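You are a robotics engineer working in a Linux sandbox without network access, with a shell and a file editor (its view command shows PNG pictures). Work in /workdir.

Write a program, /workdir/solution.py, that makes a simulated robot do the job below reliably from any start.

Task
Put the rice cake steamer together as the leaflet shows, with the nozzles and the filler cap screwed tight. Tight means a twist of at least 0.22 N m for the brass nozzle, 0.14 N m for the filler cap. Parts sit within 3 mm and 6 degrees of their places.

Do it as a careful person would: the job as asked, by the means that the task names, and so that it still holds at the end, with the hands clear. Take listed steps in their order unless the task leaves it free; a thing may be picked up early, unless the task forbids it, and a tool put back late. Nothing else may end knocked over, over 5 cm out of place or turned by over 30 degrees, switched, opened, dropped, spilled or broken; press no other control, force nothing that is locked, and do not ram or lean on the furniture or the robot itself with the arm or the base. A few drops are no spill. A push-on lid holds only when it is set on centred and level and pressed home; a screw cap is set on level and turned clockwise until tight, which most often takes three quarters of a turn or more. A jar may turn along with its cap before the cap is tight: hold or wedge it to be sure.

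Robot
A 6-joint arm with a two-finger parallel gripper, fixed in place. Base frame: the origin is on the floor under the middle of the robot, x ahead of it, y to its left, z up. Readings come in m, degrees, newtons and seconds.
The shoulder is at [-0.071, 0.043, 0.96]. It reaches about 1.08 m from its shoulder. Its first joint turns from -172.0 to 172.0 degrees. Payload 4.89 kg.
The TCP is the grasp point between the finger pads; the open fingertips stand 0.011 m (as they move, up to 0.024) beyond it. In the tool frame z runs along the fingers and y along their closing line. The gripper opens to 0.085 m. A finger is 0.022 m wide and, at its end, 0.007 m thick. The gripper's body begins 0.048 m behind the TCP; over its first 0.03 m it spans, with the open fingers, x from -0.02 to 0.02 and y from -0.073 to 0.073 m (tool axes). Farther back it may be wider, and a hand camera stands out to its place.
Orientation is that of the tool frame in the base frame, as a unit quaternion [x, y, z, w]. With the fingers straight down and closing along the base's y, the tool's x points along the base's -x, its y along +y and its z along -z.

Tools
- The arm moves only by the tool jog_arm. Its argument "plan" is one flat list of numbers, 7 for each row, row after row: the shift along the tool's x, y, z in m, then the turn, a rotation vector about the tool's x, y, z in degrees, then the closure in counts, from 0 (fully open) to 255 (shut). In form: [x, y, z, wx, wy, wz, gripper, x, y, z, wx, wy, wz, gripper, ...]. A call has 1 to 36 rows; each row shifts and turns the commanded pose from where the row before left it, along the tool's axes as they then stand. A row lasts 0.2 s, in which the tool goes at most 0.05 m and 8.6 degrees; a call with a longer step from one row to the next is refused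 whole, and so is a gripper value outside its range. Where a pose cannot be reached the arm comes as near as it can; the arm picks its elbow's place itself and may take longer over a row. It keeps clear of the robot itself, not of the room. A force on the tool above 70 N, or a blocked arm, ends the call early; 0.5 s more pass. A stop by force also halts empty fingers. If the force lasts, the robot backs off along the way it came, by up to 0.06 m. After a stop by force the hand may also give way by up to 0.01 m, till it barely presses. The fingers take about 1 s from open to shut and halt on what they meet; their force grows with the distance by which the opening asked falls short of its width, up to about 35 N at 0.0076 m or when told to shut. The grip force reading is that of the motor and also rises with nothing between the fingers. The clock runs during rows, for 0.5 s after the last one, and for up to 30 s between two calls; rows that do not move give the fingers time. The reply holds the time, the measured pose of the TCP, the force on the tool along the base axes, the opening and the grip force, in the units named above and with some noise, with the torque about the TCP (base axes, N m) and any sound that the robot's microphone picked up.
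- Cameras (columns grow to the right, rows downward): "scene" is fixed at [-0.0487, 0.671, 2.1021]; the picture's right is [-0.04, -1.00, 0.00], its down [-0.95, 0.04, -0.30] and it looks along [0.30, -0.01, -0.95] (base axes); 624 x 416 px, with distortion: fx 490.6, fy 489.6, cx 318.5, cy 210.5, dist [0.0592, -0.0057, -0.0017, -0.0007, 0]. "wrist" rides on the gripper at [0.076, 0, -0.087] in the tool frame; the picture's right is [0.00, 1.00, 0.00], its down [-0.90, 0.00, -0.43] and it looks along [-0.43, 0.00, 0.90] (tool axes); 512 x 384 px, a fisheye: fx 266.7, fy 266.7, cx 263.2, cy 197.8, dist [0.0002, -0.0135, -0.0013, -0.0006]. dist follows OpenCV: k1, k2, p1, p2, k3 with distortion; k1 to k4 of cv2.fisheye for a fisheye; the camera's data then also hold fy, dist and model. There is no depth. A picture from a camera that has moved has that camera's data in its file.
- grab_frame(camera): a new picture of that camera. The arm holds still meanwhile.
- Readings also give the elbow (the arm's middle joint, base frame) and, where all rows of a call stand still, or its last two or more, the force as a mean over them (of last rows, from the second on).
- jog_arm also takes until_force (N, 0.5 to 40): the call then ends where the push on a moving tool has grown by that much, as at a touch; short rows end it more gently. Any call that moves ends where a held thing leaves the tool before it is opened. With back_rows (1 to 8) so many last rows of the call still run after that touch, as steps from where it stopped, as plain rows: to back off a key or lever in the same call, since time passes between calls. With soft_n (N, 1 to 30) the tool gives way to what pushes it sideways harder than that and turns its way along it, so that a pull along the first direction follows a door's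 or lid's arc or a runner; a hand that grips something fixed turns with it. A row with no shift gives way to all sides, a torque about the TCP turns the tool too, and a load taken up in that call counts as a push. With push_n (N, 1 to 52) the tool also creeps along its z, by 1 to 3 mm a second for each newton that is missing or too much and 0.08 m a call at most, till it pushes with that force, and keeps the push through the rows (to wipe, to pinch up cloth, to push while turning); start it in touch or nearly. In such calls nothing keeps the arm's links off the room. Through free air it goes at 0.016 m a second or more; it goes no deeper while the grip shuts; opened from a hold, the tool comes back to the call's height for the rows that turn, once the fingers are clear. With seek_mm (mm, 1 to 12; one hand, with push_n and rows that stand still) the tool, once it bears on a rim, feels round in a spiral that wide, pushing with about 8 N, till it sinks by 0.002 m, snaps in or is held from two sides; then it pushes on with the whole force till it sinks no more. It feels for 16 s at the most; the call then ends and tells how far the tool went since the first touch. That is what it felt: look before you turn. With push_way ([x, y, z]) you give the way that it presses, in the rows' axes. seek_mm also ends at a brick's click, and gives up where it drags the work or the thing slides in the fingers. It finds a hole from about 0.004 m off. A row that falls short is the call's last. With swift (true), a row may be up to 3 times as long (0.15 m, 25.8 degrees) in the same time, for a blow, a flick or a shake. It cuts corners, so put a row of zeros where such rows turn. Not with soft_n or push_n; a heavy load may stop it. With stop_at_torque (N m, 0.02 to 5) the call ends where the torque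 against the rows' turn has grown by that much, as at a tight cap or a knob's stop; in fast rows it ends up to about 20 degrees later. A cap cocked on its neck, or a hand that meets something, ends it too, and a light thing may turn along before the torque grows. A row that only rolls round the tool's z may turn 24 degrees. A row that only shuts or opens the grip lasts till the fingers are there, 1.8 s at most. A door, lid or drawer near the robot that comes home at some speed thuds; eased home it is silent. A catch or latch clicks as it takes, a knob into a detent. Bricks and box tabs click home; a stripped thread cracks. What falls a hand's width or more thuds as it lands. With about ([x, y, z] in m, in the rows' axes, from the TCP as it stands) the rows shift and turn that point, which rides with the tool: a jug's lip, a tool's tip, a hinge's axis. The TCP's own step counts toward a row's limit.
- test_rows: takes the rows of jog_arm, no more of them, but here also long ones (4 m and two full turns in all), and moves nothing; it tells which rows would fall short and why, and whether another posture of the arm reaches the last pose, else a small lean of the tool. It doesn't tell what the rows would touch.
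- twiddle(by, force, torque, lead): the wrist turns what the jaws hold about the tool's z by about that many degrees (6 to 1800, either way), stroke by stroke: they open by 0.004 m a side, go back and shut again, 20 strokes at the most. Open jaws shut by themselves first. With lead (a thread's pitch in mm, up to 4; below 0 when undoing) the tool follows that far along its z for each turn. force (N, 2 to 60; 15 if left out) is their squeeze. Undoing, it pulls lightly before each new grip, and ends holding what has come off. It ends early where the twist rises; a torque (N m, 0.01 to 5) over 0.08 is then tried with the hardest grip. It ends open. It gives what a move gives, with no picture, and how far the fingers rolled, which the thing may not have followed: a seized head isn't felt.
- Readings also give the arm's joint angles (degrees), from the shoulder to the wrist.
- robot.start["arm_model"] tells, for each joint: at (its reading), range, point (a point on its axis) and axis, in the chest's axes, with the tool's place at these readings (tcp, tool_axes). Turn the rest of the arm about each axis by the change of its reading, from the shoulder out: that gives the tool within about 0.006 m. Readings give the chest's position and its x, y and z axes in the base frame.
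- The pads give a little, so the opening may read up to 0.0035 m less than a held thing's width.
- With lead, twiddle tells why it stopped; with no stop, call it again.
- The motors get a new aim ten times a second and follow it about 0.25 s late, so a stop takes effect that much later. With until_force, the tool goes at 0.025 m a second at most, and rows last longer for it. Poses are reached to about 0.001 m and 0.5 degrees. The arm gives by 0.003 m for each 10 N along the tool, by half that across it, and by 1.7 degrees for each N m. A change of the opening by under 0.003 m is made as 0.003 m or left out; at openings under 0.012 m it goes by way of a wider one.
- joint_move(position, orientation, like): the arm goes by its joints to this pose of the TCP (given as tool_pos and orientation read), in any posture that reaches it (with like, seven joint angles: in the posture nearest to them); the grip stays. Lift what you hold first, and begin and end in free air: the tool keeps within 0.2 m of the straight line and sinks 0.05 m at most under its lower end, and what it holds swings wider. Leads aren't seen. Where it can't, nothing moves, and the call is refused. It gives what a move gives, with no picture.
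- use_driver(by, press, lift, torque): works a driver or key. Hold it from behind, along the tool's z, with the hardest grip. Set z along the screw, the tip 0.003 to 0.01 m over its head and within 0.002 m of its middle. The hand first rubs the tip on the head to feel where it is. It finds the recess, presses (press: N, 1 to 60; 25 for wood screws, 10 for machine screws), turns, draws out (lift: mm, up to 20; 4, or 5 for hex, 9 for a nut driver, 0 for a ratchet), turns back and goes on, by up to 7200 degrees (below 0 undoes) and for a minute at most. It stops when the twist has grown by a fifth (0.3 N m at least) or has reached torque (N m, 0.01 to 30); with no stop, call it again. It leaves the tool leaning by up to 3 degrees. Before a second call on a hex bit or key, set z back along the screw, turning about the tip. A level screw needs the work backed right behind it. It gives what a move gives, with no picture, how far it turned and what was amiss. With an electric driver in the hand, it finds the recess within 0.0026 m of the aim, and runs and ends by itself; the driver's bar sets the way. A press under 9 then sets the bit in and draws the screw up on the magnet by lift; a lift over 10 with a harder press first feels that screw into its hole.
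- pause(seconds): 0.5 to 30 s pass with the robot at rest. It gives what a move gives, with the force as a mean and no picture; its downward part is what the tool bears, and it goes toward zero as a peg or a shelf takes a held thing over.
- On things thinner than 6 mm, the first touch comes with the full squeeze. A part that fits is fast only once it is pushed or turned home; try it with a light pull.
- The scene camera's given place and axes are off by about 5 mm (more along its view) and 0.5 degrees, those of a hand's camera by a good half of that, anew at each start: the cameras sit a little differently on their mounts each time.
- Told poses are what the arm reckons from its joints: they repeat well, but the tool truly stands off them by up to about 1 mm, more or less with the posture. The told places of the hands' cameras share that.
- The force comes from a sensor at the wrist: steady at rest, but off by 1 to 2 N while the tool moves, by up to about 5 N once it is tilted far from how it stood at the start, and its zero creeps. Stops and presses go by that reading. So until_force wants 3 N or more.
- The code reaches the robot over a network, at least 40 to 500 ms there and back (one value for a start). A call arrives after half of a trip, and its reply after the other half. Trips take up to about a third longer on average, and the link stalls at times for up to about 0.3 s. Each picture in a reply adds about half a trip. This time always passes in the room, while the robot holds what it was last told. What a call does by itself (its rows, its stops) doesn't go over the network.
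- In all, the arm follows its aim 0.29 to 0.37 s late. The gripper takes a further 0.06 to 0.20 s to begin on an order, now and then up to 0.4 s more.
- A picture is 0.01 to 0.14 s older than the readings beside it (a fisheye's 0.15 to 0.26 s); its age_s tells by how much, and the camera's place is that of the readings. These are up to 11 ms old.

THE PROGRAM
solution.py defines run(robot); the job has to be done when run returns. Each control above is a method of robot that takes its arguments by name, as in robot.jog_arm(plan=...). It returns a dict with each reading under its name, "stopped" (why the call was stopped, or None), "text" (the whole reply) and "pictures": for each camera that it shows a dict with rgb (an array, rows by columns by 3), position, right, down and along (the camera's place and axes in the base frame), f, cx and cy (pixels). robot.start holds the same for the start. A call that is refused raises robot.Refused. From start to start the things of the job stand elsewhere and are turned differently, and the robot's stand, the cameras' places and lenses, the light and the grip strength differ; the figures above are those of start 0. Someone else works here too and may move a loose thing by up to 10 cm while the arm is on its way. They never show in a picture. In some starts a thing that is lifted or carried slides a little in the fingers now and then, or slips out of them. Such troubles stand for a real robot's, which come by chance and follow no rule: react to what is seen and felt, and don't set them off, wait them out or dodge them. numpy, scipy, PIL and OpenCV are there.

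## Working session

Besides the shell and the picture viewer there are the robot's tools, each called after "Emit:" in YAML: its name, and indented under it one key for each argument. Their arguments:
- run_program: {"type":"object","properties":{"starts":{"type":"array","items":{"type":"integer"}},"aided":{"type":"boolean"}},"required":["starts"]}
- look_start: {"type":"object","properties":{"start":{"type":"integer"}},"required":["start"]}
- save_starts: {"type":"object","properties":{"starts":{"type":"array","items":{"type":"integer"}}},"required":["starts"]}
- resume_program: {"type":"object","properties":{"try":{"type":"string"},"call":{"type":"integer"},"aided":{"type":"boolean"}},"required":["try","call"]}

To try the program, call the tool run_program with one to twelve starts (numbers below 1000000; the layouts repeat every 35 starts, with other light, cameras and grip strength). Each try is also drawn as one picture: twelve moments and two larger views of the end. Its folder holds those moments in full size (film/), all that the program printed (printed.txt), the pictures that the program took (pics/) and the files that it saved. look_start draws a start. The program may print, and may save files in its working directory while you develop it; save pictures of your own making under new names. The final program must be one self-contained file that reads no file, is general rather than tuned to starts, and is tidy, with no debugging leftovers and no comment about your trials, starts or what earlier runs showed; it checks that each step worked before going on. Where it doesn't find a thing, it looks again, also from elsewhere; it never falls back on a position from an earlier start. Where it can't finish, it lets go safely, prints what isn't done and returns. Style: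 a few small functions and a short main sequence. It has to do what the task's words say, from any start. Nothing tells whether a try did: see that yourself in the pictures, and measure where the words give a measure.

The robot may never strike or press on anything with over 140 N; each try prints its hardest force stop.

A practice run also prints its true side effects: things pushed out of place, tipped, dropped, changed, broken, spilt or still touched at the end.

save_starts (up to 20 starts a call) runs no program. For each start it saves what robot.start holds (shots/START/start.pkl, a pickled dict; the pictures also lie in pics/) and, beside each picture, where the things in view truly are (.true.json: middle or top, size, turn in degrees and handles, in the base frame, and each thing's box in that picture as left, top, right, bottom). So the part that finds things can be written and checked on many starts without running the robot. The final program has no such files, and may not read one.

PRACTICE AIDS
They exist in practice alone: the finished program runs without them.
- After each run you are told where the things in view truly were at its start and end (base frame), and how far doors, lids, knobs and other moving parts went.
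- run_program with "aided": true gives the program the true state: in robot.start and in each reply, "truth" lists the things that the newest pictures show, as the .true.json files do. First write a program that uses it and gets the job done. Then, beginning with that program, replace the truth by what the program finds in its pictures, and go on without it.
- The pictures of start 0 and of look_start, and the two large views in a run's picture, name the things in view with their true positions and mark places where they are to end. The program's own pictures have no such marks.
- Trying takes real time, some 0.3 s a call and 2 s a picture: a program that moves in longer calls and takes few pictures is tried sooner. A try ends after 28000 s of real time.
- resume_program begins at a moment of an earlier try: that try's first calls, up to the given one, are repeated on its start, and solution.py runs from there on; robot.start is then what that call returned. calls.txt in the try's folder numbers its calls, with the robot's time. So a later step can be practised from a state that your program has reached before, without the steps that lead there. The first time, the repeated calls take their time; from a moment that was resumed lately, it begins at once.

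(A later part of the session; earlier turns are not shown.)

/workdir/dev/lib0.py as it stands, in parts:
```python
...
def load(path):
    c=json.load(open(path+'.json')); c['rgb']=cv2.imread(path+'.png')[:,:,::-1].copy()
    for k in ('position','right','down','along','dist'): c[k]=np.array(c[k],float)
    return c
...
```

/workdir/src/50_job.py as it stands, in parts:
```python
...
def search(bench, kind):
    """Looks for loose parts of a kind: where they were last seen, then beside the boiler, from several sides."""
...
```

```bash
cd /workdir; cat src/60_steps.py; cat dev/devhooks.py dev/build.py dev/lg.sh
```

```text
# ---------------------------------------------------------------- the steps

def goals_at(bench, kind, place):
    """The ways in which a part may go on its seat: turned as it fits, and with a first turn if it is screwed."""
    first_turn = (0, -FIRST_TURN / 2, -FIRST_TURN) if SEATS[kind].twist else (0,)
    return [[bench.boiler.pose @ pose_of(place * MM, turn(UP * (yaw + more))) for more in first_turn]
            for yaw in range(0, 360, 120 if kind == 'dish' else 10)]


def take_hold(bench, tool, grip):
    """Lets the open hand down from over a part to a grasp, unless it meets something, and shuts it there."""
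    arm = bench.arm
    if not arm.follow([shifted(tool, UP * (arm.aim[2, 3] - tool[2, 3] - 0.005)), tool], 0.005, until_force=5):
        raise Trouble('something is in the way of the fingers')
    arm.shut_on(grip)
    dev_state(arm, 'shut')  #DEV


def fetch(bench, kind, place):
    """Picks up a loose part of a kind. Gives the pose that it is to take, in the boiler's frame."""
    arm, grip = bench.arm, GRIPS[kind]
    plans = [(*plan_grasp(bench.body, part, goals_at(bench, kind, place), (SEATS[kind].entry + 15) * MM,
                          bench.things(part), bench.body.roll(arm.tool)), part) for part in search(bench, kind)]
    cost, grasp, goal, part = min(plans, key=lambda plan: plan[0])
    if cost == np.inf:
        raise Trouble(f'no {kind} can be reached')
    dev_plan(bench, cost, grasp, goal, part)  #DEV
    bench.travel(shifted(part.pose @ grasp, UP * (part.shape.height - grip.low + 22) * MM),
                 (grip.width + grip.play) * MM)
    view = arm.look()
    pose, quality = fit(view, part, (2, 2, 0.3, 0, 0, 2 * (kind == 'dish')), bench.things(part))
    dev_fit(bench, view, 'pick', part, pose, quality)  #DEV
    if quality < 0.7:
        raise Trouble(f'the {kind} is no longer where it was')
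    part.pose = pose
    take_hold(bench, pose @ grasp, grip)
    bench.loose.remove(part)
    bench.taken, bench.load = part, Thing(kind, np.linalg.inv(arm.tool) @ pose)
    bench.load.pose[1, 3] = np.linalg.inv(grasp)[1, 3]
    arm.lift(0.028)
    return np.linalg.inv(bench.boiler.pose) @ goal


def measure_load(bench, view):
    """Finds how the part sits in the fingers: as it was, unless the picture shows that it has slid."""
    arm = bench.arm
    arm.make_sure_of(GRIPS[bench.load.kind])
    spread = np.array((2, 0.7, 2, 2, 3, 2) if bench.load.kind == 'dish' else (2, 0.5, 2, 0.5, 3, 0))
    pose, quality, notes = None, -1, ''
    for share in (0.2, 1, 3):
        tried = fit(view, bench.held, spread * share, (), arm.tool @ pose_of((0, 0, 0.012)))
        notes += '%.2f/' % tried[1]  #DEV
        if tried[1] > quality + 0.06:
            pose, quality = tried
    dev_fit(bench, view, 'held', bench.held, pose, quality, notes)  #DEV
    if quality < 0.5:
        raise Trouble(f'the {bench.load.kind} does not sit in the fingers as it should')
    bench.load.pose = np.linalg.inv(arm.tool) @ pose


def measure_boiler(bench, view, others):
    pose, quality = fit(view, bench.boiler, (2, 2, 0, 0, 0, 1.2), others)
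    dev_fit(bench, view, 'boiler', bench.boiler, pose, quality)  #DEV
    if quality < 0.6:
        raise Trouble('the boiler is no longer where it was')
    bench.boiler.pose = pose


def set_on(bench, goal):
    """Brings the part in hand over its seat and lets it down until it bears there, feeling round on a rim."""
    arm, kind = bench.arm, bench.load.kind
    seat = SEATS[kind]

    def tool_at(height):
        return shifted(bench.boiler.pose @ goal @ np.linalg.inv(bench.load.pose), UP * height * MM)

    def short():
        arm.make_sure_of(GRIPS[kind])
        dev_state(arm, 'down, short by %.1f' % ((arm.tool - tool_at(seat.thread))[2, 3] / MM))  #DEV
        return (arm.tool - tool_at(seat.thread))[2, 3] > 2.8 * MM

    back = polar(-(bench.load.shape.radius + 10) * MM, bearing(tool_at(0)[:3, 0]))
    stands = np.array([bench.body.drawn_in(shifted(tool_at(seat.entry + more), back)) for more in range(28, 200, 10)])
    bench.travel(stands[np.argmax(bench.body.room(stands, arm.opening, bench.things(), bench.load) > 0.018)])
    view = arm.look()
    measure_load(bench, view)
    measure_boiler(bench, view, [bench.held])
    for _ in range(3):
        bench.travel(tool_at(seat.entry + 8))
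        measure_load(bench, arm.look())
        dev_offset(bench)  #DEV
        arm.settle(tool_at(seat.entry + 4))
        dev_err(arm, tool_at(seat.entry + 4))  #DEV
        inside, near = seat.entry - 5, min(seat.entry - 5, seat.thread + 6)
        heights = steps(seat.entry + 4, inside, 1.3) + steps(inside, near, 4) + steps(near, seat.thread - 10, 1.3)
        if arm.follow([tool_at(height) for height in heights], until_force=4):
            raise Trouble(f'the {kind} does not bear on its seat')
        if not short():
            return
        arm.follow([], rest=4, push_n=6, push_way=(-arm.tool[2, :3]).tolist(), seek_mm=4)
        arm.aim = arm.tool
        if not short():
            return
        arm.lift(max(tool_at(seat.entry + 8)[2, 3] - arm.tool[2, 3], 0.008))
    raise Trouble(f'the {kind} does not go on its seat')


def let_go(bench, kind, grip):
    """Opens the fingers and lifts them off a part."""
    bench.load = None
    bench.arm.follow([(grip.width + EASE) * MM])
    bench.arm.lift((SHAPES[kind].height - grip.low + 14 + 30 * (kind == 'sleeve')) * MM)


def check(bench, kind, place):
    """Sees, if need be from other sides, that a part sits on its seat or on the start of its thread."""
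    for roll in (None, -90, 90):
        if roll:
            find_boiler(bench)
        part = bench.seated(kind, place, SEATS[kind].thread)
        view = bench.look_at(part.foot, 0.28, roll, 5) if roll else bench.arm.look()
        boiler, quality = fit(view, bench.boiler, (2, 2, 0, 0, 0, 1.2), [part])
        dev_fit(bench, view, 'boiler', bench.boiler, boiler, quality)  #DEV
        if quality > 0.7:
            bench.boiler.pose = boiler
        part = bench.seated(kind, place, SEATS[kind].thread)
        pose, quality = fit(view, part, (1.5, 1.5, 1.5, 0.5, 0.5, 0), [bench.boiler])
        dev_fit(bench, view, 'check', part, pose, quality)  #DEV
        if quality > 0.65 and apart(pose, part.pose) < 3.5 * MM:
            return
    raise Trouble(f'the {kind} is not in its place')


def place_part(bench, kind, place):
    """Takes a part of a kind and leaves it on its seat, a threaded one with a first turn."""
    arm = bench.arm
    set_on(bench, fetch(bench, kind, place))
    if SEATS[kind].thread:
        arm.follow(helix(arm.aim, bench.held.foot, steps(0, FIRST_TURN, 20), MM / FIRST_TURN), stop_at_torque=0.2)
        dev_state(arm, 'first turn')  #DEV
        bench.turned = FIRST_TURN
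    let_go(bench, kind, GRIPS[kind])
    check(bench, kind, place)


def come_over(bench, part, tool, grip):
    bench.travel(shifted(tool, UP * (part.shape.height - grip.low + 12) * MM), (grip.width + EASE) * MM)


def screw_down(bench, kind, place):
    """Turns a part down its thread, stroke by stroke and slowly at the end, until it is snug."""
    arm, grip, part = bench.arm, GRIPS[kind], bench.seated(kind, place)
    sink = SEATS[kind].thread * MM / THREAD_TURN
    grasp, stroke = plan_stroke(bench.body, part, grip, 128, bench.things())
    print('   stroke', stroke, 'tilt', 180 - lean_of(grasp))  #DEV

    def start():
        return shifted(part.pose @ grasp, UP * sink * max(THREAD_TURN - bench.turned, 0))

    come_over(bench, part, start(), grip)
    take_hold(bench, start(), grip)
    for _ in range(int(1.5 * THREAD_TURN / stroke) + 2):
        fast = np.clip(THREAD_TURN - 60 - bench.turned, 0, stroke)
        free = (arm.follow(helix(start(), part.foot, steps(0, fast, 23.5), sink), stop_at_torque=0.2)
                and arm.follow(helix(start(), part.foot, steps(fast, stroke, 6), sink), stop_at_torque=0.13))
        done = (bearing(start()[:3, 1]) - bearing(arm.aim[:3, 1]) + 10) % 360 - 10
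        bench.turned += done
        dev_state(arm, 'stroke %.0f turned %.0f' % (done, bench.turned))  #DEV
        if not free and bench.turned > THREAD_TURN - 60:
            return let_go(bench, kind, grip)
        arm.follow([(grip.width + EASE) * MM, *helix(start(), part.foot, steps(done, 0, 23.5))], rest=2)
        if arm.sync():
            arm.settle(start())
        arm.shut_on(grip)
    raise Trouble(f'the {kind} does not go down its thread')


def tighten(bench, kind, place):
    """Grips a part that is snug and turns it on by small steps, until the wrist feels its twist."""
    arm, grip, twist, part = bench.arm, WRENCHES[kind], SEATS[kind].twist, bench.seated(kind, place)

    def felt():
        return (arm.torque + np.cross(arm.tool[:3, 3] - part.foot, arm.force))[2]

    grasp, stroke = plan_stroke(bench.body, part, grip, 40, bench.things())
    print('   wrench', stroke, 'tilt', 180 - lean_of(grasp))  #DEV
    start = helix(part.pose @ grasp, part.foot, [max(stroke - 44, 0) / 2])[0]
    for _ in range(4):
        come_over(bench, part, start, grip)
        idle = most = felt()
        take_hold(bench, start, grip)
        for pose in helix(start, part.foot, steps(0, min(stroke, 44), 3)):
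            arm.follow([pose], rest=1)
            most = max(most, felt())
            print(' %.2f' % (felt() - idle), end='')  #DEV
            if most - idle > twist:
                break
        dev_state(arm, 'idle %.2f' % idle)  #DEV
        let_go(bench, kind, grip)
        dev_twist(most - felt())  #DEV
        if most - felt() > 0.87 * twist:
            return
    raise Trouble(f'the {kind} does not get tight')


def fit_part(bench, kind):
    """Fits a part of a kind to the farthest seat that is open; from then on it counts as part of the boiler."""
    seats = bench.open_seats[kind]
    seats.sort(key=lambda place: np.linalg.norm(bench.seated(kind, place).foot - bench.body.base))
    x0, y0, z0 = place = seats[-1]
    for step in (place_part, screw_down, tighten) if SEATS[kind].thread else (place_part,):
        persist(bench, step, kind, place)
    bench.boiler.fitted += tuple((x + x0, y + y0, foot + z0, top + z0, *rest)
                                 for x, y, foot, top, *rest in SHAPES[kind].solids)
    seats.pop()
    dev_save(bench, kind + ' done')  #DEV


def put_back(bench):
    """Sets the part in hand down where it was taken from."""
    arm, part = bench.arm, bench.taken
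    tool = part.pose @ np.linalg.inv(bench.load.pose)
    bench.travel(shifted(tool, UP * 0.035))
    arm.follow([shifted(tool, UP * h * MM) for h in steps(35, 8, 5) + steps(8, -10, 2)], until_force=4)
    bench.loose.append(part)
    let_go(bench, part.kind, GRIPS[part.kind])


def back_off(bench):
    """Frees the hand after trouble: a part that it still carries is put back."""
    arm = bench.arm
    if bench.load and abs(arm.opening / MM - GRIPS[bench.load.kind].width) < 2.6:
        put_back(bench)
    else:
        if bench.load:
            bench.loose.append(bench.taken.at(pose_of(np.r_[bench.held.foot[:2], bench.taken.foot[2]])))
        bench.load = None
        arm.follow([min(arm.opening + EASE * MM, 0.085)] * (arm.closure == 255))
        arm.lift(0.06)


def persist(bench, step, *arguments):
    """Does a step; after trouble it backs off, looks for the boiler anew and tries again."""
    for tries_left in range(3, -1, -1):
        try:
            return step(bench, *arguments)
        except Trouble as trouble:
            print('Trouble:', trouble)
            dev_trouble(bench, trouble)  #DEV
            back_off(bench)
            if not tries_left:
                raise
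            find_boiler(bench)


def run(robot):
    robot = Counted(robot)  #DEV
    bench = Bench(robot)
    try:
        persist(bench, survey)
        dev_save(bench, 'surveyed')  #DEV
        if dev_order(bench): return dev_end(bench)  #DEV
        for kind, seats in bench.open_seats.items():
            while seats:
                fit_part(bench, kind)
        bench.arm.lift(0.08)
    except (Trouble, robot.Refused) as trouble:
        print('Not done:', ', '.join(kind for kind, seats in bench.open_seats.items() if seats), f'({trouble})')
    dev_end(bench)  #DEV

import pickle as _pk
np.set_printoptions(suppress=True, precision=4, linewidth=200)
NAMES={'steamer boiler':'boiler','drip dish':'dish','bamboo tube':'tube','rattan sleeve':'sleeve','push stick':'stick','brass nozzle':'nozzle','filler cap':'cap'}
_N=[0]; _TR=[None]; import time as _tm; _T0=_tm.time()
def dev_reply(arm, reply):
    extra=[l for l in reply['text'].split('\n') if l.split(':')[0] not in ('time_s','mean force','tool_pos','orientation','force','wrist_torque','opening','gripper_force','joint angles','elbow','chest position','chest axes',"joints allow a turn about the tool's z of") and l.strip()]
    if extra: print('   t=%.1f'%reply['time_s'],' | '.join(extra)[:230])
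def dev_state(arm,tag):
    print('   %s t=%.1f p=%s F=%s T=%s w=%.1f sq=%.0f'%(tag,arm.reply['time_s'],(arm.tool[:3,3]*1000).round(1),arm.force,arm.torque,arm.opening*1000,arm.squeeze))
def dev_draw(view,things,tag,others=()):
    s=2
    im=cv2.resize(np.asarray(view.lens['rgb'])[:,:,::-1],None,fx=s,fy=s,interpolation=cv2.INTER_CUBIC)
    for t in things:
        p,n=outline(view,t,[o for o in list(things)+list(others) if o is not t])
        if len(p):
            for q in view.pixels(moved(t.pose,p)): cv2.circle(im,tuple(int(v) for v in np.rint(((q+.5)*s-.5)*16)),10,(0,255,0),-1,cv2.LINE_AA,4)
    _N[0]+=1
    cv2.imwrite('v%03d_%s.jpg'%(_N[0],tag),im,[cv2.IMWRITE_JPEG_QUALITY,88])
    lens={k:v for k,v in view.lens.items()}
    _pk.dump(dict(lens=lens,pose=view.pose,tool=view.tool,opening=view.opening,things=[(t.kind,t.pose,t.fitted) for t in things],others=[(t.kind,t.pose,t.fitted) for t in others],truth=_TR[0]),open('v%03d_%s.pkl'%(_N[0],tag),'wb'))
def dev_loose(bench,view):
    print('   loose',' '.join('%s(%.0f,%.0f)'%(t.kind[:2],t.foot[0]*1000,t.foot[1]*1000) for t in bench.loose))
    dev_draw(view,bench.loose,'loose')

class Counted:
    def __init__(s,robot,n=0,start=None): s._r=robot; s.n=n; s.start=start or robot.start; s.last=robot.start
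    def __getattr__(s,name):
        f=getattr(s._r,name)
        if name=='Refused': return f
        def g(**k):
            s.n+=1; r=f(**k)
            if 'tool_pos' in r: s.last=r
            if name=='grab_frame': _TR[0]=r.get('truth')
            return r
        return g
def dev_save(bench,tag):
    a=bench.arm
    st=dict(n=a.robot.n,start=a.robot.start,last={k:v for k,v in a.robot.last.items() if k!='pictures'},mount=a.mount,aim=a.aim,closure=a.closure,boiler=bench.boiler.pose,fitted=bench.boiler.fitted,seats=bench.open_seats,loose=[(t.kind,t.pose) for t in bench.loose],load=(bench.load.kind,bench.load.pose) if bench.load else None)
    _pk.dump(st,open('state_%d.pkl'%a.robot.n,'wb')); print('== saved',tag,'call',a.robot.n,'t=%.0f real=%.0f cpu=%.0f'%(a.reply['time_s'],_tm.time()-_T0,_tm.process_time()))
def dev_load(robot,path):
    st=_pk.load(open(path,'rb'))
    bench=Bench(Counted(robot,st['n'],st['start'])); a=bench.arm
    a.read(st['last']); a.robot.last=st['last']; a.mount,a.aim,a.closure=st['mount'],st['aim'],st['closure']
    bench.boiler=Thing('boiler',st['boiler'],st['fitted']); bench.open_seats=st['seats']; bench.loose=[Thing(*t) for t in st['loose']]; bench.load=Thing(*st['load']) if st['load'] else None
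    return bench

def dev_plan(bench,cost,grasp,goal,part):
    b=bench.body; a,c=part.pose@grasp,goal@grasp
    print('plan %s (%.0f,%.0f) cost %.1f tilt %.0f pick slack %.0f roll %.0f place slack %.0f roll %.0f'%(part.kind,*part.foot[:2]*1000,cost,np.degrees(np.arcsin(grasp[2,0])),b.slack(a)*1000,b.roll(a),b.slack(c)*1000,b.roll(c)))
def dev_truth(kind,pose):
    T=[t for t in _TR[0] or [] if NAMES.get(t['name'])==kind]
    if not T or kind=='boiler': return ''
    c=moved(pose,UP*SHAPES[kind].height/2000)
    t=min(T,key=lambda t:np.linalg.norm(c-t['centre']))
    return 'err %s tilt %s'%(((c-t['centre'])*1000).round(1),t.get('tilt'))
def dev_fit(bench,view,tag,thing,pose,q,note=''):
    print('   '+note,'%s %s q %.2f moved %s turn %s lean %.1f %s [v%d]'%(tag,thing.kind,q,((pose-thing.pose)[:3,3]*1000).round(1),turn_of(pose[:3,:3]@thing.pose[:3,:3].T).round(1),lean_of(pose),dev_truth(thing.kind,pose),_N[0]+1))
    dev_draw(view,[thing.at(pose)],tag+'_'+thing.kind,[] if tag=='held' else [t for t in bench.things(thing)+([bench.held] if bench.load else [])])
def dev_err(arm,pose):
    print('   off',((arm.tool-pose)[:3,3]*1000).round(1),turn_of(arm.tool[:3,:3]@pose[:3,:3].T).round(1))

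PEEK=[False]
def dev_peek(bench,part):
    if PEEK[0]:
        bench.arm.look()
        print('      truth',[(t['centre'],t['yaw'],t['tilt']) for t in _TR[0] or [] if NAMES.get(t['name']) in (part.kind,'boiler') and np.hypot(*(part.foot-t['centre'])[:2])<0.06])
OFFSET=[0]
def dev_offset(bench): pass
def dev_order(bench): return False
_LOG=[];_TW=[]
def dev_twist(t): print('   twist %.3f'%t); _TW.append('%.2f'%t)
def dev_end(bench):
    print(' '*2100); print('twists',*_TW,'left',sum(map(len,bench.open_seats.values())),'real %.0f'%(_tm.time()-_T0)); print(*_LOG[:5],sep='\n')
def dev_trouble(bench,trouble):
    _LOG.append('t=%.0f %s'%(bench.arm.reply['time_s'],str(trouble)[:70]))
    a=bench.arm; dev_state(a,'TROUBLE call %d'%a.robot.n)
    for cam in ('wrist','scene'):
        v=a.look(cam); dev_draw(v,[],'trouble_'+cam)
    print('      truth',[(t['name'],t['centre'],t['tilt']) for t in _TR[0] or [] if t['name'] in NAMES])
import sys,glob,re
final='final' in sys.argv
extra=[a for a in sys.argv[1:] if a.endswith('.py')]
s=''.join(open(f).read() for f in sorted(glob.glob('src/*.py')))
if final: s=''.join(l for l in s.splitlines(True) if '#DEV' not in l).rstrip()+'\n'
else: s+=open('dev/devhooks.py').read()+''.join(open(f).read() for f in extra)
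open('solution.py','w').write(s)
compile(s,'solution.py','exec')
#!/bin/bash
grep -v "loose\|truth" runs/$1/printed.txt | sed 's/the force on the tool changed by as much as was asked.*/force/; s/; the commanded pose.*//; s/the torque grew by the amount asked/torque/' | cut -c1-${2:-175}
```

```bash
cd /workdir; dev/lg.sh 014_start1 200 | head -60; grep truth runs/014_start1/printed.txt | cut -c1-900; ls runs/014_start1
```

```text
boiler [0.4637 0.7949 0.74  ] 0.80887371301651
calibration [0.4623 0.7946 0.7378] 0.954325258731842
   t=47.4 stopped in row 15: force
   felt 1.2 t=47.4 p=[415.9 784.  841.2] F=[0.  0.1 1. ] T=[ 0.02  0.   -0.02] w=16.0 sq=0
calibration [0.4622 0.7945 0.7388] [-1.4807 -0.7496 -2.7051] 0.9363321661949158
== saved surveyed call 25 t=60 real=128 cpu=11
plan dish (278,976) cost 8.1 tilt -16 pick slack 31 roll -47 place slack 96 roll -3
    pick dish q 0.99 moved [-0.4  0.1  0.3] turn [ 0.   0.  -0.2] lean 0.0 err [-0.6 -0.6 -0.9] tilt 0 [v4]
   shut t=75.7 p=[210.2 935.  774.4] F=[-0.1  0.5  0.1] T=[-0.14  0.01 -0.06] w=3.5 sq=20
   0.28/0.36/0.98/ held dish q 0.98 moved [ -5.1   8.1 -22.2] turn [11.6 12.2  1.9] lean 17.3 err [-0.4 -0.6 -0.7] tilt 18 [v5]
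    boiler boiler q 0.39 moved [ 6.5 -4.9  0. ] turn [ 0.   0.  -0.2] lean 0.0  [v6]
Trouble: the boiler is no longer where it was
   TROUBLE call 35 t=80.9 p=[426.2 894.9 895.4] F=[-0.9  6.7 -0.1] T=[0.11 0.06 0.27] w=4.5 sq=20
   t=85.0 stopped in row 10: the held thing left the tool
Not done: dish, nozzle, cap, tube, sleeve, stick (the arm was stopped (stopped in row 10: the held thing left the tool
                                                                                                                                                                                                        
twists left 12 real 217
t=81 the boiler is no longer where it was
      truth [('steamer boiler', [0.469, 0.787, 0.788], 0), ('drip dish', [0.496, 0.871, 0.85], 18), ('rattan sleeve', [0.527, 0.544, 0.764], 0), ('bamboo tube', [0.639, 0.547, 0.799], 0), ('bamboo tube', [0.687, 0.493, 0.799], 0), ('rattan sleeve', [0.622, 0.436, 0.764], 0), ('push stick', [0.736, 0.566, 0.813], 0), ('brass nozzle', [0.135, 0.94, 0.76], 0), ('brass nozzle', [0.183, 0.889, 0.76], 0), ('brass nozzle', [0.23, 0.837, 0.76], 0), ('filler cap', [0.67, 0.641, 0.755], 0)]
calls.txt
film
film.png
pics
printed.txt
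solution.py
state_25.pkl
v001_loose.jpg
v001_loose.pkl
v002_loose.jpg
v002_loose.pkl
v003_loose.jpg
v003_loose.pkl
v004_pick_dish.jpg
v004_pick_dish.pkl
v005_held_dish.jpg
v005_held_dish.pkl
v006_boiler_boiler.jpg
v006_boiler_boiler.pkl
v007_trouble_wrist.jpg
v007_trouble_wrist.pkl
v008_trouble_scene.jpg
v008_trouble_scene.pkl
```

```bash
cd /workdir; dev/lg.sh 014_start47 200 | head -40; grep truth runs/014_start47/printed.txt | cut -c1-900 | head -3; ls runs/014_start47; cat dev/tv.py
```

```text
boiler [0.5513 0.6752 0.74  ] 0.9723183512687683
calibration [0.5516 0.6712 0.7394] 0.9689558744430542
   t=45.8 stopped in row 16: force
   felt 0.3 t=45.8 p=[504.3 674.  842. ] F=[-0.3  0.7  1.3] T=[-0.07 -0.06  0.01] w=16.0 sq=0
calibration [0.5515 0.6711 0.7397] [-0.7234 -2.0537 -1.467 ] 0.9687933325767517
== saved surveyed call 25 t=58 real=129 cpu=10
plan dish (394,901) cost 3.1 tilt 0 pick slack 44 roll -98 place slack 125 roll -38
    pick dish q 0.98 moved [0.2 0.  0.3] turn [0.  0.  0.1] lean 0.0 err [-0.  -0.9 -0. ] tilt 0 [v4]
   shut t=70.5 p=[366.6 827.1 773.4] F=[0.  1.1 1. ] T=[-0.05  0.    0.05] w=4.3 sq=19
Trouble: the part is not in the fingers
   TROUBLE call 35 t=75.8 p=[478.7 766.2 893.4] F=[-0.7  0.7 -2.4] T=[-0.11  0.05  0.  ] w=5.9 sq=21
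boiler [0.5515 0.6713 0.7397] 0.9431906342506409
Trouble: no dish is to be seen
   TROUBLE call 66 t=148.6 p=[ 303.   805.7 1003.3] F=[-0.2  0.3 -0.2] T=[-0.04 -0.05 -0.01] w=14.0 sq=0
boiler [0.5518 0.6716 0.7397] 0.9174109101295471
Trouble: no dish is to be seen
   TROUBLE call 97 t=216.0 p=[ 303.   805.4 1003.5] F=[-0.3  0.  -0.1] T=[ 0.   -0.06  0.  ] w=14.0 sq=0
boiler [0.552  0.6713 0.7397] 0.9001723527908325
Trouble: no dish is to be seen
   TROUBLE call 128 t=282.2 p=[ 303.   803.9 1006.4] F=[-0.5  0.3 -0.2] T=[-0.05 -0.09  0.  ] w=14.0 sq=0
Not done: dish, nozzle, cap, tube, sleeve, stick (no dish is to be seen)
                                                                                                                                                                                                        
twists left 12 real 758
t=76 the part is not in the fingers
t=149 no dish is to be seen
t=216 no dish is to be seen
t=282 no dish is to be seen
      truth [('steamer boiler', [0.551, 0.674, 0.788], 0), ('drip dish', [0.552, 0.762, 0.846], 17), ('bamboo tube', [0.716, 0.507, 0.799], 0), ('rattan sleeve', [0.655, 0.446, 0.764], 0), ('bamboo tube', [0.776, 0.483, 0.799], 0), ('rattan sleeve', [0.706, 0.395, 0.764], 0), ('bamboo tube', [0.818, 0.405, 0.799], 0), ('rattan sleeve', [0.756, 0.344, 0.764], 0), ('push stick', [0.862, 0.481, 0.813], 0), ('brass nozzle', [0.252, 0.86, 0.76], 0), ('brass nozzle', [0.296, 0.791, 0.76], 0), ('brass nozzle', [0.35, 0.761, 0.76], 0), ('filler cap', [0.792, 0.552, 0.755], 0)]
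      truth [('steamer boiler', [0.551, 0.674, 0.788], 0), ('drip dish', [0.542, 0.825, 0.794], 24), ('bamboo tube', [0.716, 0.507, 0.799], 0), ('rattan sleeve', [0.655, 0.446, 0.764], 0), ('bamboo tube', [0.776, 0.483, 0.799], 0), ('rattan sleeve', [0.706, 0.395, 0.764], 0), ('bamboo tube', [0.818, 0.405, 0.799], 0), ('rattan sleeve', [0.756, 0.344, 0.764], 0), ('push stick', [0.862, 0.481, 0.813], 0), ('brass nozzle', [0.252, 0.86, 0.76], 0), ('brass nozzle', [0.296, 0.792, 0.76], 0), ('brass nozzle', [0.35, 0.761, 0.76], 0), ('filler cap', [0.792, 0.552, 0.755], 0)]
      truth [('steamer boiler', [0.551, 0.674, 0.788], 0), ('drip dish', [0.542, 0.825, 0.794], 24), ('bamboo tube', [0.716, 0.507, 0.799], 0), ('rattan sleeve', [0.655, 0.446, 0.764], 0), ('bamboo tube', [0.776, 0.483, 0.799], 0), ('rattan sleeve', [0.706, 0.395, 0.764], 0), ('bamboo tube', [0.818, 0.405, 0.799], 0), ('rattan sleeve', [0.756, 0.344, 0.764], 0), ('push stick', [0.862, 0.481, 0.813], 0), ('brass nozzle', [0.252, 0.86, 0.76], 0), ('brass nozzle', [0.296, 0.792, 0.76], 0), ('brass nozzle', [0.35, 0.761, 0.76], 0), ('filler cap', [0.792, 0.552, 0.755], 0)]
calls.txt
film
film.png
pics
printed.txt
solution.py
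state_25.pkl
v001_loose.jpg
v001_loose.pkl
v002_loose.jpg
v002_loose.pkl
v003_loose.jpg
v003_loose.pkl
v004_pick_dish.jpg
v004_pick_dish.pkl
v005_trouble_wrist.jpg
v005_trouble_wrist.pkl
v006_trouble_scene.jpg
v006_trouble_scene.pkl
v007_loose.jpg
v007_loose.pkl
v008_loose.jpg
v008_loose.pkl
v009_loose.jpg
v009_loose.pkl
v010_loose.jpg
v010_loose.pkl
v011_loose.jpg
v011_loose.pkl
v012_loose.jpg
v012_loose.pkl
v013_loose.jpg
v013_loose.pkl
v014_loose.jpg
v014_loose.pkl
v015_loose.jpg
v015_loose.pkl
v016_loose.jpg
v016_loose.pkl
v017_loose.jpg
v017_loose.pkl
v018_loose.jpg
v018_loose.pkl
v019_trouble_wrist.jpg
v019_trouble_wrist.pkl
v020_trouble_scene.jpg
v020_trouble_scene.pkl
v021_loose.jpg
v021_loose.pkl
v022_loose.jpg
v022_loose.pkl
v023_loose.jpg
v023_loose.pkl
v024_loose.jpg
v024_loose.pkl
v025_loose.jpg
v025_loose.pkl
v026_loose.jpg
v026_loose.pkl
v027_loose.jpg
v027_loose.pkl
v028_loose.jpg
v028_loose.pkl
v029_loose.jpg
v029_loose.pkl
v030_loose.jpg
v030_loose.pkl
v031_loose.jpg
v031_loose.pkl
v032_loose.jpg
v032_loose.pkl
v033_trouble_wrist.jpg
v033_trouble_wrist.pkl
v034_trouble_scene.jpg
v034_trouble_scene.pkl
v035_loose.jpg
v035_loose.pkl
v036_loose.jpg
v036_loose.pkl
v037_loose.jpg
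v037_loose.pkl
v038_loose.jpg
v038_loose.pkl
v039_loose.jpg
v039_loose.pkl
v040_loose.jpg
v040_loose.pkl
v041_loose.jpg
v041_loose.pkl
v042_loose.jpg
v042_loose.pkl
v043_loose.jpg
v043_loose.pkl
v044_loose.jpg
v044_loose.pkl
v045_loose.jpg
v045_loose.pkl
v046_loose.jpg
v046_loose.pkl
v047_trouble_wrist.jpg
v047_trouble_wrist.pkl
v048_trouble_scene.jpg
v048_trouble_scene.pkl
import sys,glob,pickle,time
exec(open('solution.py').read())
def loadv(f):
    d=pickle.load(open(f,'rb'))
    v=View(d['lens'],np.eye(4),d['tool'],d['opening']); v.pose=d['pose']
    return v,[Thing(*t) for t in d['things']],[Thing(*t) for t in d['others']],d.get('truth')
def crop(v,things,others=(),s=5,half=60,dots=True):
    c=v.pixels(moved(things[0].pose,UP*things[0].shape.height/2000)); x0,y0=int(c[0]-half),int(c[1]-half)
    M=np.array([[s,0,-(x0-.5)*s-.5],[0,s,-(y0-.5)*s-.5]],float)
    im=cv2.warpAffine((np.sqrt(np.asarray(v.lens['rgb'])[:,:,::-1]/255.)*255).astype(np.uint8),M,(2*half*s,2*half*s),flags=cv2.INTER_CUBIC)
    for t in things if dots else []:
        p,n=outline(v,t,others)
        if not len(p): continue
        px=v.pixels(moved(t.pose,p)); g,w=find_edges(v,px,n,1.5)
        for q,gg,ww in zip(px,g,w):
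            col=(0,255,0) if abs(gg)<0.9 and ww>0.4 else (0,255,255) if abs(gg)<0.9 else (0,0,255)
            cv2.circle(im,tuple(int(a) for a in np.rint((M@np.r_[q,1])*16)),22,col,-1,cv2.LINE_AA,4)
    return im
def mont(ims,cols,out='dev/a.png'):
    h=max(i.shape[0] for i in ims);w=max(i.shape[1] for i in ims)
    ims=[cv2.copyMakeBorder(i,0,h-i.shape[0],0,w-i.shape[1],0) for i in ims]
    while len(ims)%cols: ims.append(np.zeros_like(ims[0]))
    cv2.imwrite(out,np.vstack([np.hstack(ims[i:i+cols]) for i in range(0,len(ims),cols)]))
```

```bash
cd /workdir; python3 -c "
import cv2,numpy as np
a=[cv2.imread(f) for f in ['runs/014_start1/v005_held_dish.jpg','runs/014_start47/v005_trouble_wrist.jpg']]
cv2.imwrite('dev/a.png',cv2.resize(np.hstack(a),None,fx=0.8,fy=0.8))
"
```

```text
(no output)
```

View /workdir/dev/a.png

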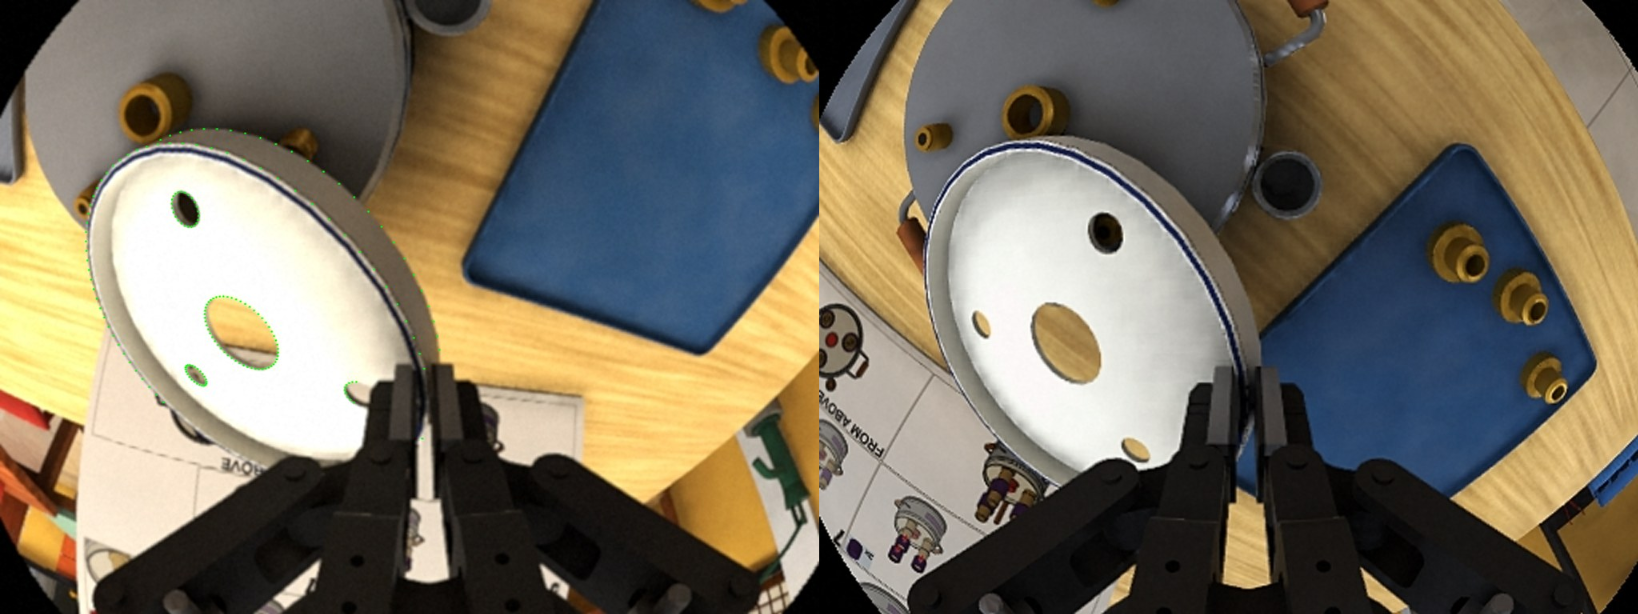

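```bash
cd /workdir; for d in runs/01[234]*; do echo "$d $(grep -m1 'plan dish' $d/printed.txt | cut -d' ' -f6-7) $(grep -m1 'shut' $d/printed.txt | sed 's/.*T=/T=/')"; grep 'held dish' $d/printed.txt | cut -c1-140 | head -2; done
```

```text
runs/012_start1  T=[-0.06  0.    0.  ] w=32.0 sq=23
runs/012_start2  T=[ 0.02 -0.03  0.01] w=31.5 sq=41
runs/012_start3  T=[ 0.   -0.03 -0.01] w=31.6 sq=33
runs/012_start4  T=[-0.08 -0.02  0.  ] w=31.9 sq=33
runs/013_start1 tilt -16 T=[-0.06  0.05 -0.01] w=4.5 sq=20
   0.27/0.60/0.80/ held dish q 0.80 moved [ -4.2   1.8 -18.2] turn [ 3.9 11.8 -0.9] lean 12.1 err [ 0.2  1.  -2.6] tilt 13 [v5]
   0.76/0.98/0.98/ held dish q 0.98 moved [-2.  -1.  -0.2] turn [0.8 1.3 0.2] lean 1.2 err [-1.4 -0.5 -0.6] tilt 2 [v7]
runs/013_start16 tilt 0 T=[-0.09 -0.06 -0.04] w=4.4 sq=31
   0.91/0.94/0.93/ held dish q 0.91 moved [-0.3 -0.2 -2.1] turn [-1.3 -0.4  0.2] lean 1.3 err [-0.5  0.6  0.3] tilt 2 [v5]
   0.96/0.96/0.96/ held dish q 0.96 moved [-0.3  0.1  0.1] turn [-0.1  0.1  0.1] lean 0.2 err [0.2 0.8 0.5] tilt 1 [v7]
runs/013_start2 tilt 0 T=[-0.03 -0.09 -0.04] w=3.7 sq=37
   0.82/0.89/0.94/ held dish q 0.89 moved [-1.2  0.5 -2.6] turn [0.3 1.4 0.1] lean 1.4 err [-0.7  0.6 -0.1] tilt 1 [v5]
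   0.97/0.90/0.96/ held dish q 0.97 moved [-0.1 -0.1  0.1] turn [-0.2  0.  -0. ] lean 0.3 err [-0.7  0.7  0.2] tilt 0 [v7]
runs/014_start1 tilt -16 T=[-0.14  0.01 -0.06] w=3.5 sq=20
   0.28/0.36/0.98/ held dish q 0.98 moved [ -5.1   8.1 -22.2] turn [11.6 12.2  1.9] lean 17.3 err [-0.4 -0.6 -0.7] tilt 18 [v5]
runs/014_start10 tilt -16 T=[-0.19 -0.12  0.1 ] w=3.7 sq=38
   0.95/0.97/0.96/ held dish q 0.95 moved [-0.4 -1.9 -4.3] turn [-0.2  2.6 -1.3] lean 2.5 err [ 0.7 -1.1 -0.4] tilt 3 [v5]
   0.96/0.98/0.97/ held dish q 0.96 moved [-0.2  0.4 -0.3] turn [ 0.1  0.4 -0. ] lean 0.3 err [ 0.6 -0.7 -0.6] tilt 1 [v7]
runs/014_start11 tilt 0 T=[0.04 0.04 0.06] w=4.0 sq=19
   0.73/0.78/0.75/ held dish q 0.73 moved [ 0.4 -0.7 -3.6] turn [-2.1  0.  -0.4] lean 2.2 err [-0.2  1.   0.4] tilt 3 [v5]
   0.90/0.92/0.91/ held dish q 0.90 moved [ 0.8  0.1 -0.5] turn [-0.4 -0.5 -0.3] lean 0.7 err [-0.3  0.4  0.7] tilt 1 [v7]
runs/014_start15 tilt 0 T=[-0.07 -0.02 -0.03] w=4.4 sq=18
   0.92/0.96/0.95/ held dish q 0.92 moved [-1.7  0.3 -4.1] turn [-1.3  1.9  0.6] lean 2.3 err [-0.7  0.7 -0.4] tilt 3 [v5]
   0.46/0.98/0.97/ held dish q 0.98 moved [-0.4 -0.6 -6.7] turn [-3.1  2.2  0.3] lean 3.9 err [0.1 0.5 0.5] tilt 4 [v7]
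runs/014_start17 tilt 0 T=[-0.1   0.1   0.03] w=4.4 sq=20
   0.90/0.96/0.87/ held dish q 0.90 moved [ 0.9 -1.4 -3.1] turn [-1.7  0.9 -1. ] lean 2.1 err [ 1.5 -0.4 -0.1] tilt 3 [v5]
   0.95/0.98/0.98/ held dish q 0.95 moved [ 0.2 -0.1 -0.2] turn [-0.3  0.1 -0.2] lean 0.4 err [ 1.9 -1.  -0.1] tilt 1 [v7]
runs/014_start3 tilt 0 T=[-0.04 -0.12 -0.07] w=3.6 sq=30
   0.96/0.97/0.96/ held dish q 0.96 moved [-0.9  0.6 -3.7] turn [-1.   2.   0.4] lean 2.3 err [-0.7  1.4  1.6] tilt 3 [v5]
   0.94/0.96/0.96/ held dish q 0.94 moved [-0.1 -0.1 -0.3] turn [0.1 0.3 0. ] lean 0.5 err [-0.4  1.5  0.9] tilt 0 [v7]
runs/014_start41 tilt 0 T=[ 0.03 -0.06  0.05] w=4.5 sq=37
   0.97/0.95/0.94/ held dish q 0.97 moved [ 0.7 -1.3 -2.1] turn [-0.8  0.8 -0.8] lean 1.2 err [ 0.6  0.1 -0.5] tilt 1 [v5]
   0.96/0.94/0.96/ held dish q 0.96 moved [-0.  -0.1 -0.2] turn [ 0.   0.2 -0. ] lean 0.3 err [ 0.6 -0.  -0.2] tilt 0 [v7]
runs/014_start44 tilt 0 T=[0.04 0.01 0.02] w=4.1 sq=26
   0.93/0.97/0.97/ held dish q 0.93 moved [-1.3 -0.  -4.4] turn [-1.2  2.3  0.4] lean 2.8 err [-0.5  0.6 -0.5] tilt 3 [v5]
   0.96/0.97/0.96/ held dish q 0.96 moved [-0.2  0.  -0.4] turn [0.  0.4 0.2] lean 0.5 err [-0.3  0.5 -0.5] tilt 1 [v7]
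runs/014_start47 tilt 0 T=[-0.05  0.    0.05] w=4.3 sq=19
runs/014_start5 tilt 0 T=[0.05 0.06 0.05] w=4.4 sq=35
   0.95/0.97/0.96/ held dish q 0.95 moved [-0.5 -0.3 -1.6] turn [-0.4  1.  -0.1] lean 1.1 err [ 1.3 -0.5  0.1] tilt 1 [v9]
   0.97/0.98/0.97/ held dish q 0.97 moved [ 0.1 -0.2 -0.1] turn [-0.2 -0.  -0. ] lean 0.3 err [ 1.1 -1.  -0. ] tilt 1 [v11]
runs/014_start7 tilt 0 T=[-0.07  0.03  0.08] w=4.5 sq=22
   0.97/0.96/0.96/ held dish q 0.97 moved [-0.4 -0.5 -3. ] turn [-1.3  1.3 -0.2] lean 1.9 err [-0.8  1.2 -0.6] tilt 2 [v5]
   0.94/0.98/0.98/ held dish q 0.94 moved [-0.1 -0.1 -0.2] turn [-0.   0.3 -0. ] lean 0.3 err [-1.4  0.9 -0.7] tilt 1 [v7]
runs/014_start8 tilt 0 T=[0.01 0.04 0.09] w=4.5 sq=19
   0.97/0.96/0.96/ held dish q 0.97 moved [-0.1 -0.5 -2.8] turn [-1.5  0.9 -0.3] lean 1.7 err [0.4 0.1 0.5] tilt 2 [v5]
   0.98/0.98/0.99/ held dish q 0.98 moved [ 0.  -0.1 -0.1] turn [-0.2  0.1 -0.1] lean 0.0 err [ 0.4 -0.1 -0. ] tilt 0 [v7]
```

```bash
cd /workdir; cat runs/014_start47/calls.txt | sed -n 26,38p | cut -c1-220; python3 - <<'E'
import json,glob
d=json.load(open(sorted(glob.glob('shots/0/pics/*scene*.true.json')+glob.glob('shots/0/*scene*.true.json'))[0]))
print(json.dumps(d)[:3000])
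E
```

```text
26 61.2 s jog_arm
27 61.3 s grab_frame
28 64.2 s jog_arm
29 66.6 s jog_arm
30 66.6 s grab_frame
31 69.2 s jog_arm
32 70.5 s jog_arm
33 72.3 s jog_arm
34 75.8 s jog_arm
35 75.9 s grab_frame
36 76.0 s grab_frame
37 76.2 s grab_frame
38 77.6 s jog_arm
{"time_s": 0.0, "things": [{"name": "steamer boiler", "centre": [0.463, 0.773, 0.788], "size": [0.241, 0.181, 0.096], "yaw": -26.0, "tilt": 0, "foot_top_z": [0.74, 0.836], "box": [233, 142, 305, 219]}, {"name": "drip dish", "centre": [0.248, 0.969, 0.752], "size": [0.161, 0.161, 0.016], "yaw": -16.0, "tilt": 0, "foot_top_z": [0.744, 0.76], "box": [175, 231, 235, 288]}, {"name": "bamboo tube", "centre": [0.575, 0.575, 0.799], "size": [0.04, 0.04, 0.11], "yaw": -47.0, "tilt": 0, "foot_top_z": [0.744, 0.854], "box": [333, 128, 347, 154]}, {"name": "rattan sleeve", "centre": [0.511, 0.515, 0.764], "size": [0.044, 0.044, 0.04], "yaw": -47.0, "tilt": 0, "foot_top_z": [0.744, 0.784], "box": [352, 155, 368, 174]}, {"name": "bamboo tube", "centre": [0.624, 0.522, 0.799], "size": [0.04, 0.04, 0.11], "yaw": -7.0, "tilt": 0, "foot_top_z": [0.744, 0.854], "box": [350, 111, 364, 138]}, {"name": "rattan sleeve", "centre": [0.56, 0.463, 0.764], "size": [0.044, 0.044, 0.04], "yaw": -47.0, "tilt": 0, "foot_top_z": [0.744, 0.784], "box": [368, 140, 385, 158]}, {"name": "bamboo tube", "centre": [0.673, 0.469, 0.799], "size": [0.04, 0.04, 0.11], "yaw": 33.0, "tilt": 0, "foot_top_z": [0.744, 0.854], "box": [366, 95, 381, 123]}, {"name": "rattan sleeve", "centre": [0.602, 0.415, 0.764], "size": [0.044, 0.044, 0.04], "yaw": 51.0, "tilt": 0, "foot_top_z": [0.744, 0.784], "box": [384, 126, 400, 145]}, {"name": "push stick", "centre": [0.72, 0.543, 0.813], "size": [0.02, 0.02, 0.138], "yaw": -47.0, "tilt": 0, "foot_top_z": [0.744, 0.882],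 "box": [344, 80, 352, 106]}, {"name": "brass nozzle", "centre": [0.11, 0.917, 0.76], "size": [0.036, 0.036, 0.032], "yaw": -41.0, "tilt": 0, "foot_top_z": [0.744, 0.776], "box": [216, 301, 230, 315]}, {"name": "brass nozzle", "centre": [0.163, 0.871, 0.76], "size": [0.036, 0.036, 0.032], "yaw": -41.0, "tilt": 0, "foot_top_z": [0.744, 0.776], "box": [234, 281, 247, 295]}, {"name": "brass nozzle", "centre": [0.215, 0.825, 0.76], "size": [0.036, 0.036, 0.032], "yaw": -41.0, "tilt": 0, "foot_top_z": [0.744, 0.776], "box": [250, 262, 264, 275]}, {"name": "filler cap", "centre": [0.652, 0.617, 0.755], "size": [0.032, 0.032, 0.022], "yaw": -47.0, "tilt": 0, "foot_top_z": [0.744, 0.766], "box": [319, 119, 330, 131]}]}
```

```bash
cd /workdir; for d in 013_start1 013_start16 014_start3 014_start5 014_start41; do echo == $d; dev/lg.sh $d 190 | grep -B3 -A3 "left the tool" | grep -v "^Trouble\|^t=" | head -9; done
```

```text
== 013_start1
plan tube (591,601) cost 6.1 tilt -16 pick slack 123 roll -96 place slack 43 roll -32
    pick tube q 0.97 moved [-0.4 -0.1  0. ] turn [0. 0. 0.] lean 0.0 err [-1.3 -0.2 -1. ] tilt 0 [v33]
   shut t=500.9 p=[592.5 598.  849.2] F=[-0.5  1.2 -0.1] T=[-0.15 -0.1   0.02] w=34.0 sq=23
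   t=502.6 stopped in row 5: the held thing left the tool
   TROUBLE call 201 t=502.6 p=[592.5 597.6 879.7] F=[ 0.1  1.  -0.4] T=[-0.13  0.02  0.01] w=0.0 sq=7
boiler [0.4613 0.7925 0.7389] 0.7672415971755981
plan tube (686,493) cost 6.0 tilt -16 pick slack 127 roll -97 place slack 37 roll -42
== 013_start16
== 014_start3
plan nozzle (63,884) cost 3.9 tilt 0 pick slack 40 roll -99 place slack 97 roll -149
    pick nozzle q 0.92 moved [0.7 0.2 0.1] turn [0. 0. 0.] lean 0.0 err [0.3 0.2 0.8] tilt 0 [v18]
   shut t=219.9 p=[ 63.  884.3 784.3] F=[-0.6  0.1  0.6] T=[ 0.   -0.06  0.01] w=21.2 sq=32
   t=221.6 stopped in row 5: the held thing left the tool
   TROUBLE call 95 t=221.6 p=[ 62.8 884.  811.4] F=[ 0.3  0.4 -0.3] T=[-0.06  0.02  0.01] w=0.0 sq=19
boiler [0.4    0.7144 0.7407] 0.855871319770813
plan nozzle (63,884) cost 3.9 tilt 0 pick slack 41 roll -99 place slack 97 roll -149
--
== saved stick done call 364 t=832 real=2879 cpu=67
== 014_start5
plan dish (388,889) cost 2.0 tilt 0 pick slack 56 roll -98 place slack 150 roll -103
    pick dish q 0.93 moved [-0.4 -0.3  0.4] turn [ 0.   0.  -0.2] lean 0.0 err [ 1.1 -1.   0. ] tilt 0 [v4]
   shut t=71.5 p=[359.4 814.9 772.9] F=[0.1 0.  1. ] T=[0.05 0.06 0.05] w=4.4 sq=35
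   t=73.0 stopped in row 5: the held thing left the tool
   TROUBLE call 32 t=73.0 p=[359.4 814.7 800.9] F=[-0.1 -0.1 -0.5] T=[ 0.02 -0.04  0.01] w=0.0 sq=31
boiler [0.5774 0.6698 0.7396] 0.9222415089607239
plan dish (389,887) cost 2.0 tilt 0 pick slack 58 roll -97 place slack 149 roll -103
--
== saved stick done call 389 t=829 real=2867 cpu=59
== 014_start41
plan tube (739,395) cost 1.7 tilt -4 pick slack 134 roll -91 place slack 39 roll -69
    pick tube q 0.97 moved [0.5 0.2 0.1] turn [0. 0. 0.] lean 0.0 err [ 0.3  0.4 -0.4] tilt 0 [v39]
   shut t=476.9 p=[739.1 394.7 847.2] F=[0.  0.  0.5] T=[-0.01  0.    0.02] w=33.9 sq=40
   t=479.9 stopped in row 4: the held thing left the tool
   TROUBLE call 236 t=479.9 p=[724.9 418.3 984.1] F=[ 0.2 -0.5 -0.2] T=[ 0.06  0.02 -0.01] w=0.0 sq=20
boiler [0.5099 0.678  0.7396] 0.9177562594413757
plan tube (743,397) cost 1.7 tilt -4 pick slack 129 roll -91 place slack 39 roll -69
--
== saved stick done call 372 t=729 real=2754 cpu=72
```

```bash
cd /workdir; for d in runs/013* runs/014*; do echo "== $d"; grep 'held ' $d/printed.txt | grep -v "held dish\|left the" | python3 -c "
import sys,re,numpy as np
for l in sys.stdin:
    m=re.search(r'held (\w+) q (\S+) moved \[(.*?)\] turn \[(.*?)\]',l)
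    a=np.array(m[3].split(),float);b=np.array(m[4].split(),float)
    if np.linalg.norm(a)>2.0 or np.linalg.norm(b)>2.5: print(l.strip()[:150])
"; done
```

```text
== runs/013_start1
== runs/013_start16
== runs/013_start2
== runs/014_start1
== runs/014_start10
0.60/0.99/0.97/ held nozzle q 0.99 moved [ 0.3  0.1 -2.5] turn [ 1.7  1.2 -0. ] lean 2.2 err [ 2.1 -1.3  0.1] tilt 2 [v26]
0.83/0.97/0.98/ held stick q 0.97 moved [2.9 0.7 0.6] turn [ 0.2 -0.5  0. ] lean 0.6 err [1.8 0.5 0.6] tilt 0 [v82]
== runs/014_start11
0.80/0.93/0.94/ held stick q 0.93 moved [-1.8  1.1 -0.2] turn [ 0.3  0.4 -0. ] lean 0.6 err [-0.9  0.9 -0.2] tilt 0 [v82]
== runs/014_start15
0.82/0.97/0.97/ held stick q 0.97 moved [-1.6  1.6  0.6] turn [0.4 0.3 0. ] lean 0.5 err [-0.4  0.7 -0.3] tilt 1 [v82]
== runs/014_start17
== runs/014_start3
0.78/0.96/0.98/ held stick q 0.96 moved [0.5 2.2 0.1] turn [-0.  -0.3 -0. ] lean 0.3 err [-0.4  2.9  0.1] tilt 0 [v86]
== runs/014_start41
== runs/014_start44
== runs/014_start47
== runs/014_start5
0.75/0.82/0.81/ held sleeve q 0.82 moved [ 0.4 -0.8  0.5] turn [-3.1 -4.1 -0. ] lean 4.9 err [0.2 0.1 0.1] tilt 0 [v79]
== runs/014_start7
== runs/014_start8Traceback (most recent call last):
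  File "<string>", line 5, in <module>
    a=np.array(m[3].split(),float);b=np.array(m[4].split(),float)
               ~^^^
TypeError: 'NoneType' object is not subscriptable
Traceback (most recent call last):
  File "<string>", line 5, in <module>
    a=np.array(m[3].split(),float);b=np.array(m[4].split(),float)
               ~^^^
TypeError: 'NoneType' object is not subscriptable
Traceback (most recent call last):
  File "<string>", line 5, in <module>
    a=np.array(m[3].split(),float);b=np.array(m[4].split(),float)
               ~^^^
TypeError: 'NoneType' object is not subscriptable
Traceback (most recent call last):
  File "<string>", line 5, in <module>
    a=np.array(m[3].split(),float);b=np.array(m[4].split(),float)
               ~^^^
TypeError: 'NoneType' object is not subscriptable
Traceback (most recent call last):
  File "<string>", line 5, in <module>
    a=np.array(m[3].split(),float);b=np.array(m[4].split(),float)
               ~^^^
TypeError: 'NoneType' object is not subscriptable
Traceback (most recent call last):
  File "<string>", line 5, in <module>
    a=np.array(m[3].split(),float);b=np.array(m[4].split(),float)
               ~^^^
TypeError: 'NoneType' object is not subscriptable
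Traceback (most recent call last):
  File "<string>", line 5, in <module>
    a=np.array(m[3].split(),float);b=np.array(m[4].split(),float)
               ~^^^
TypeError: 'NoneType' object is not subscriptable
```

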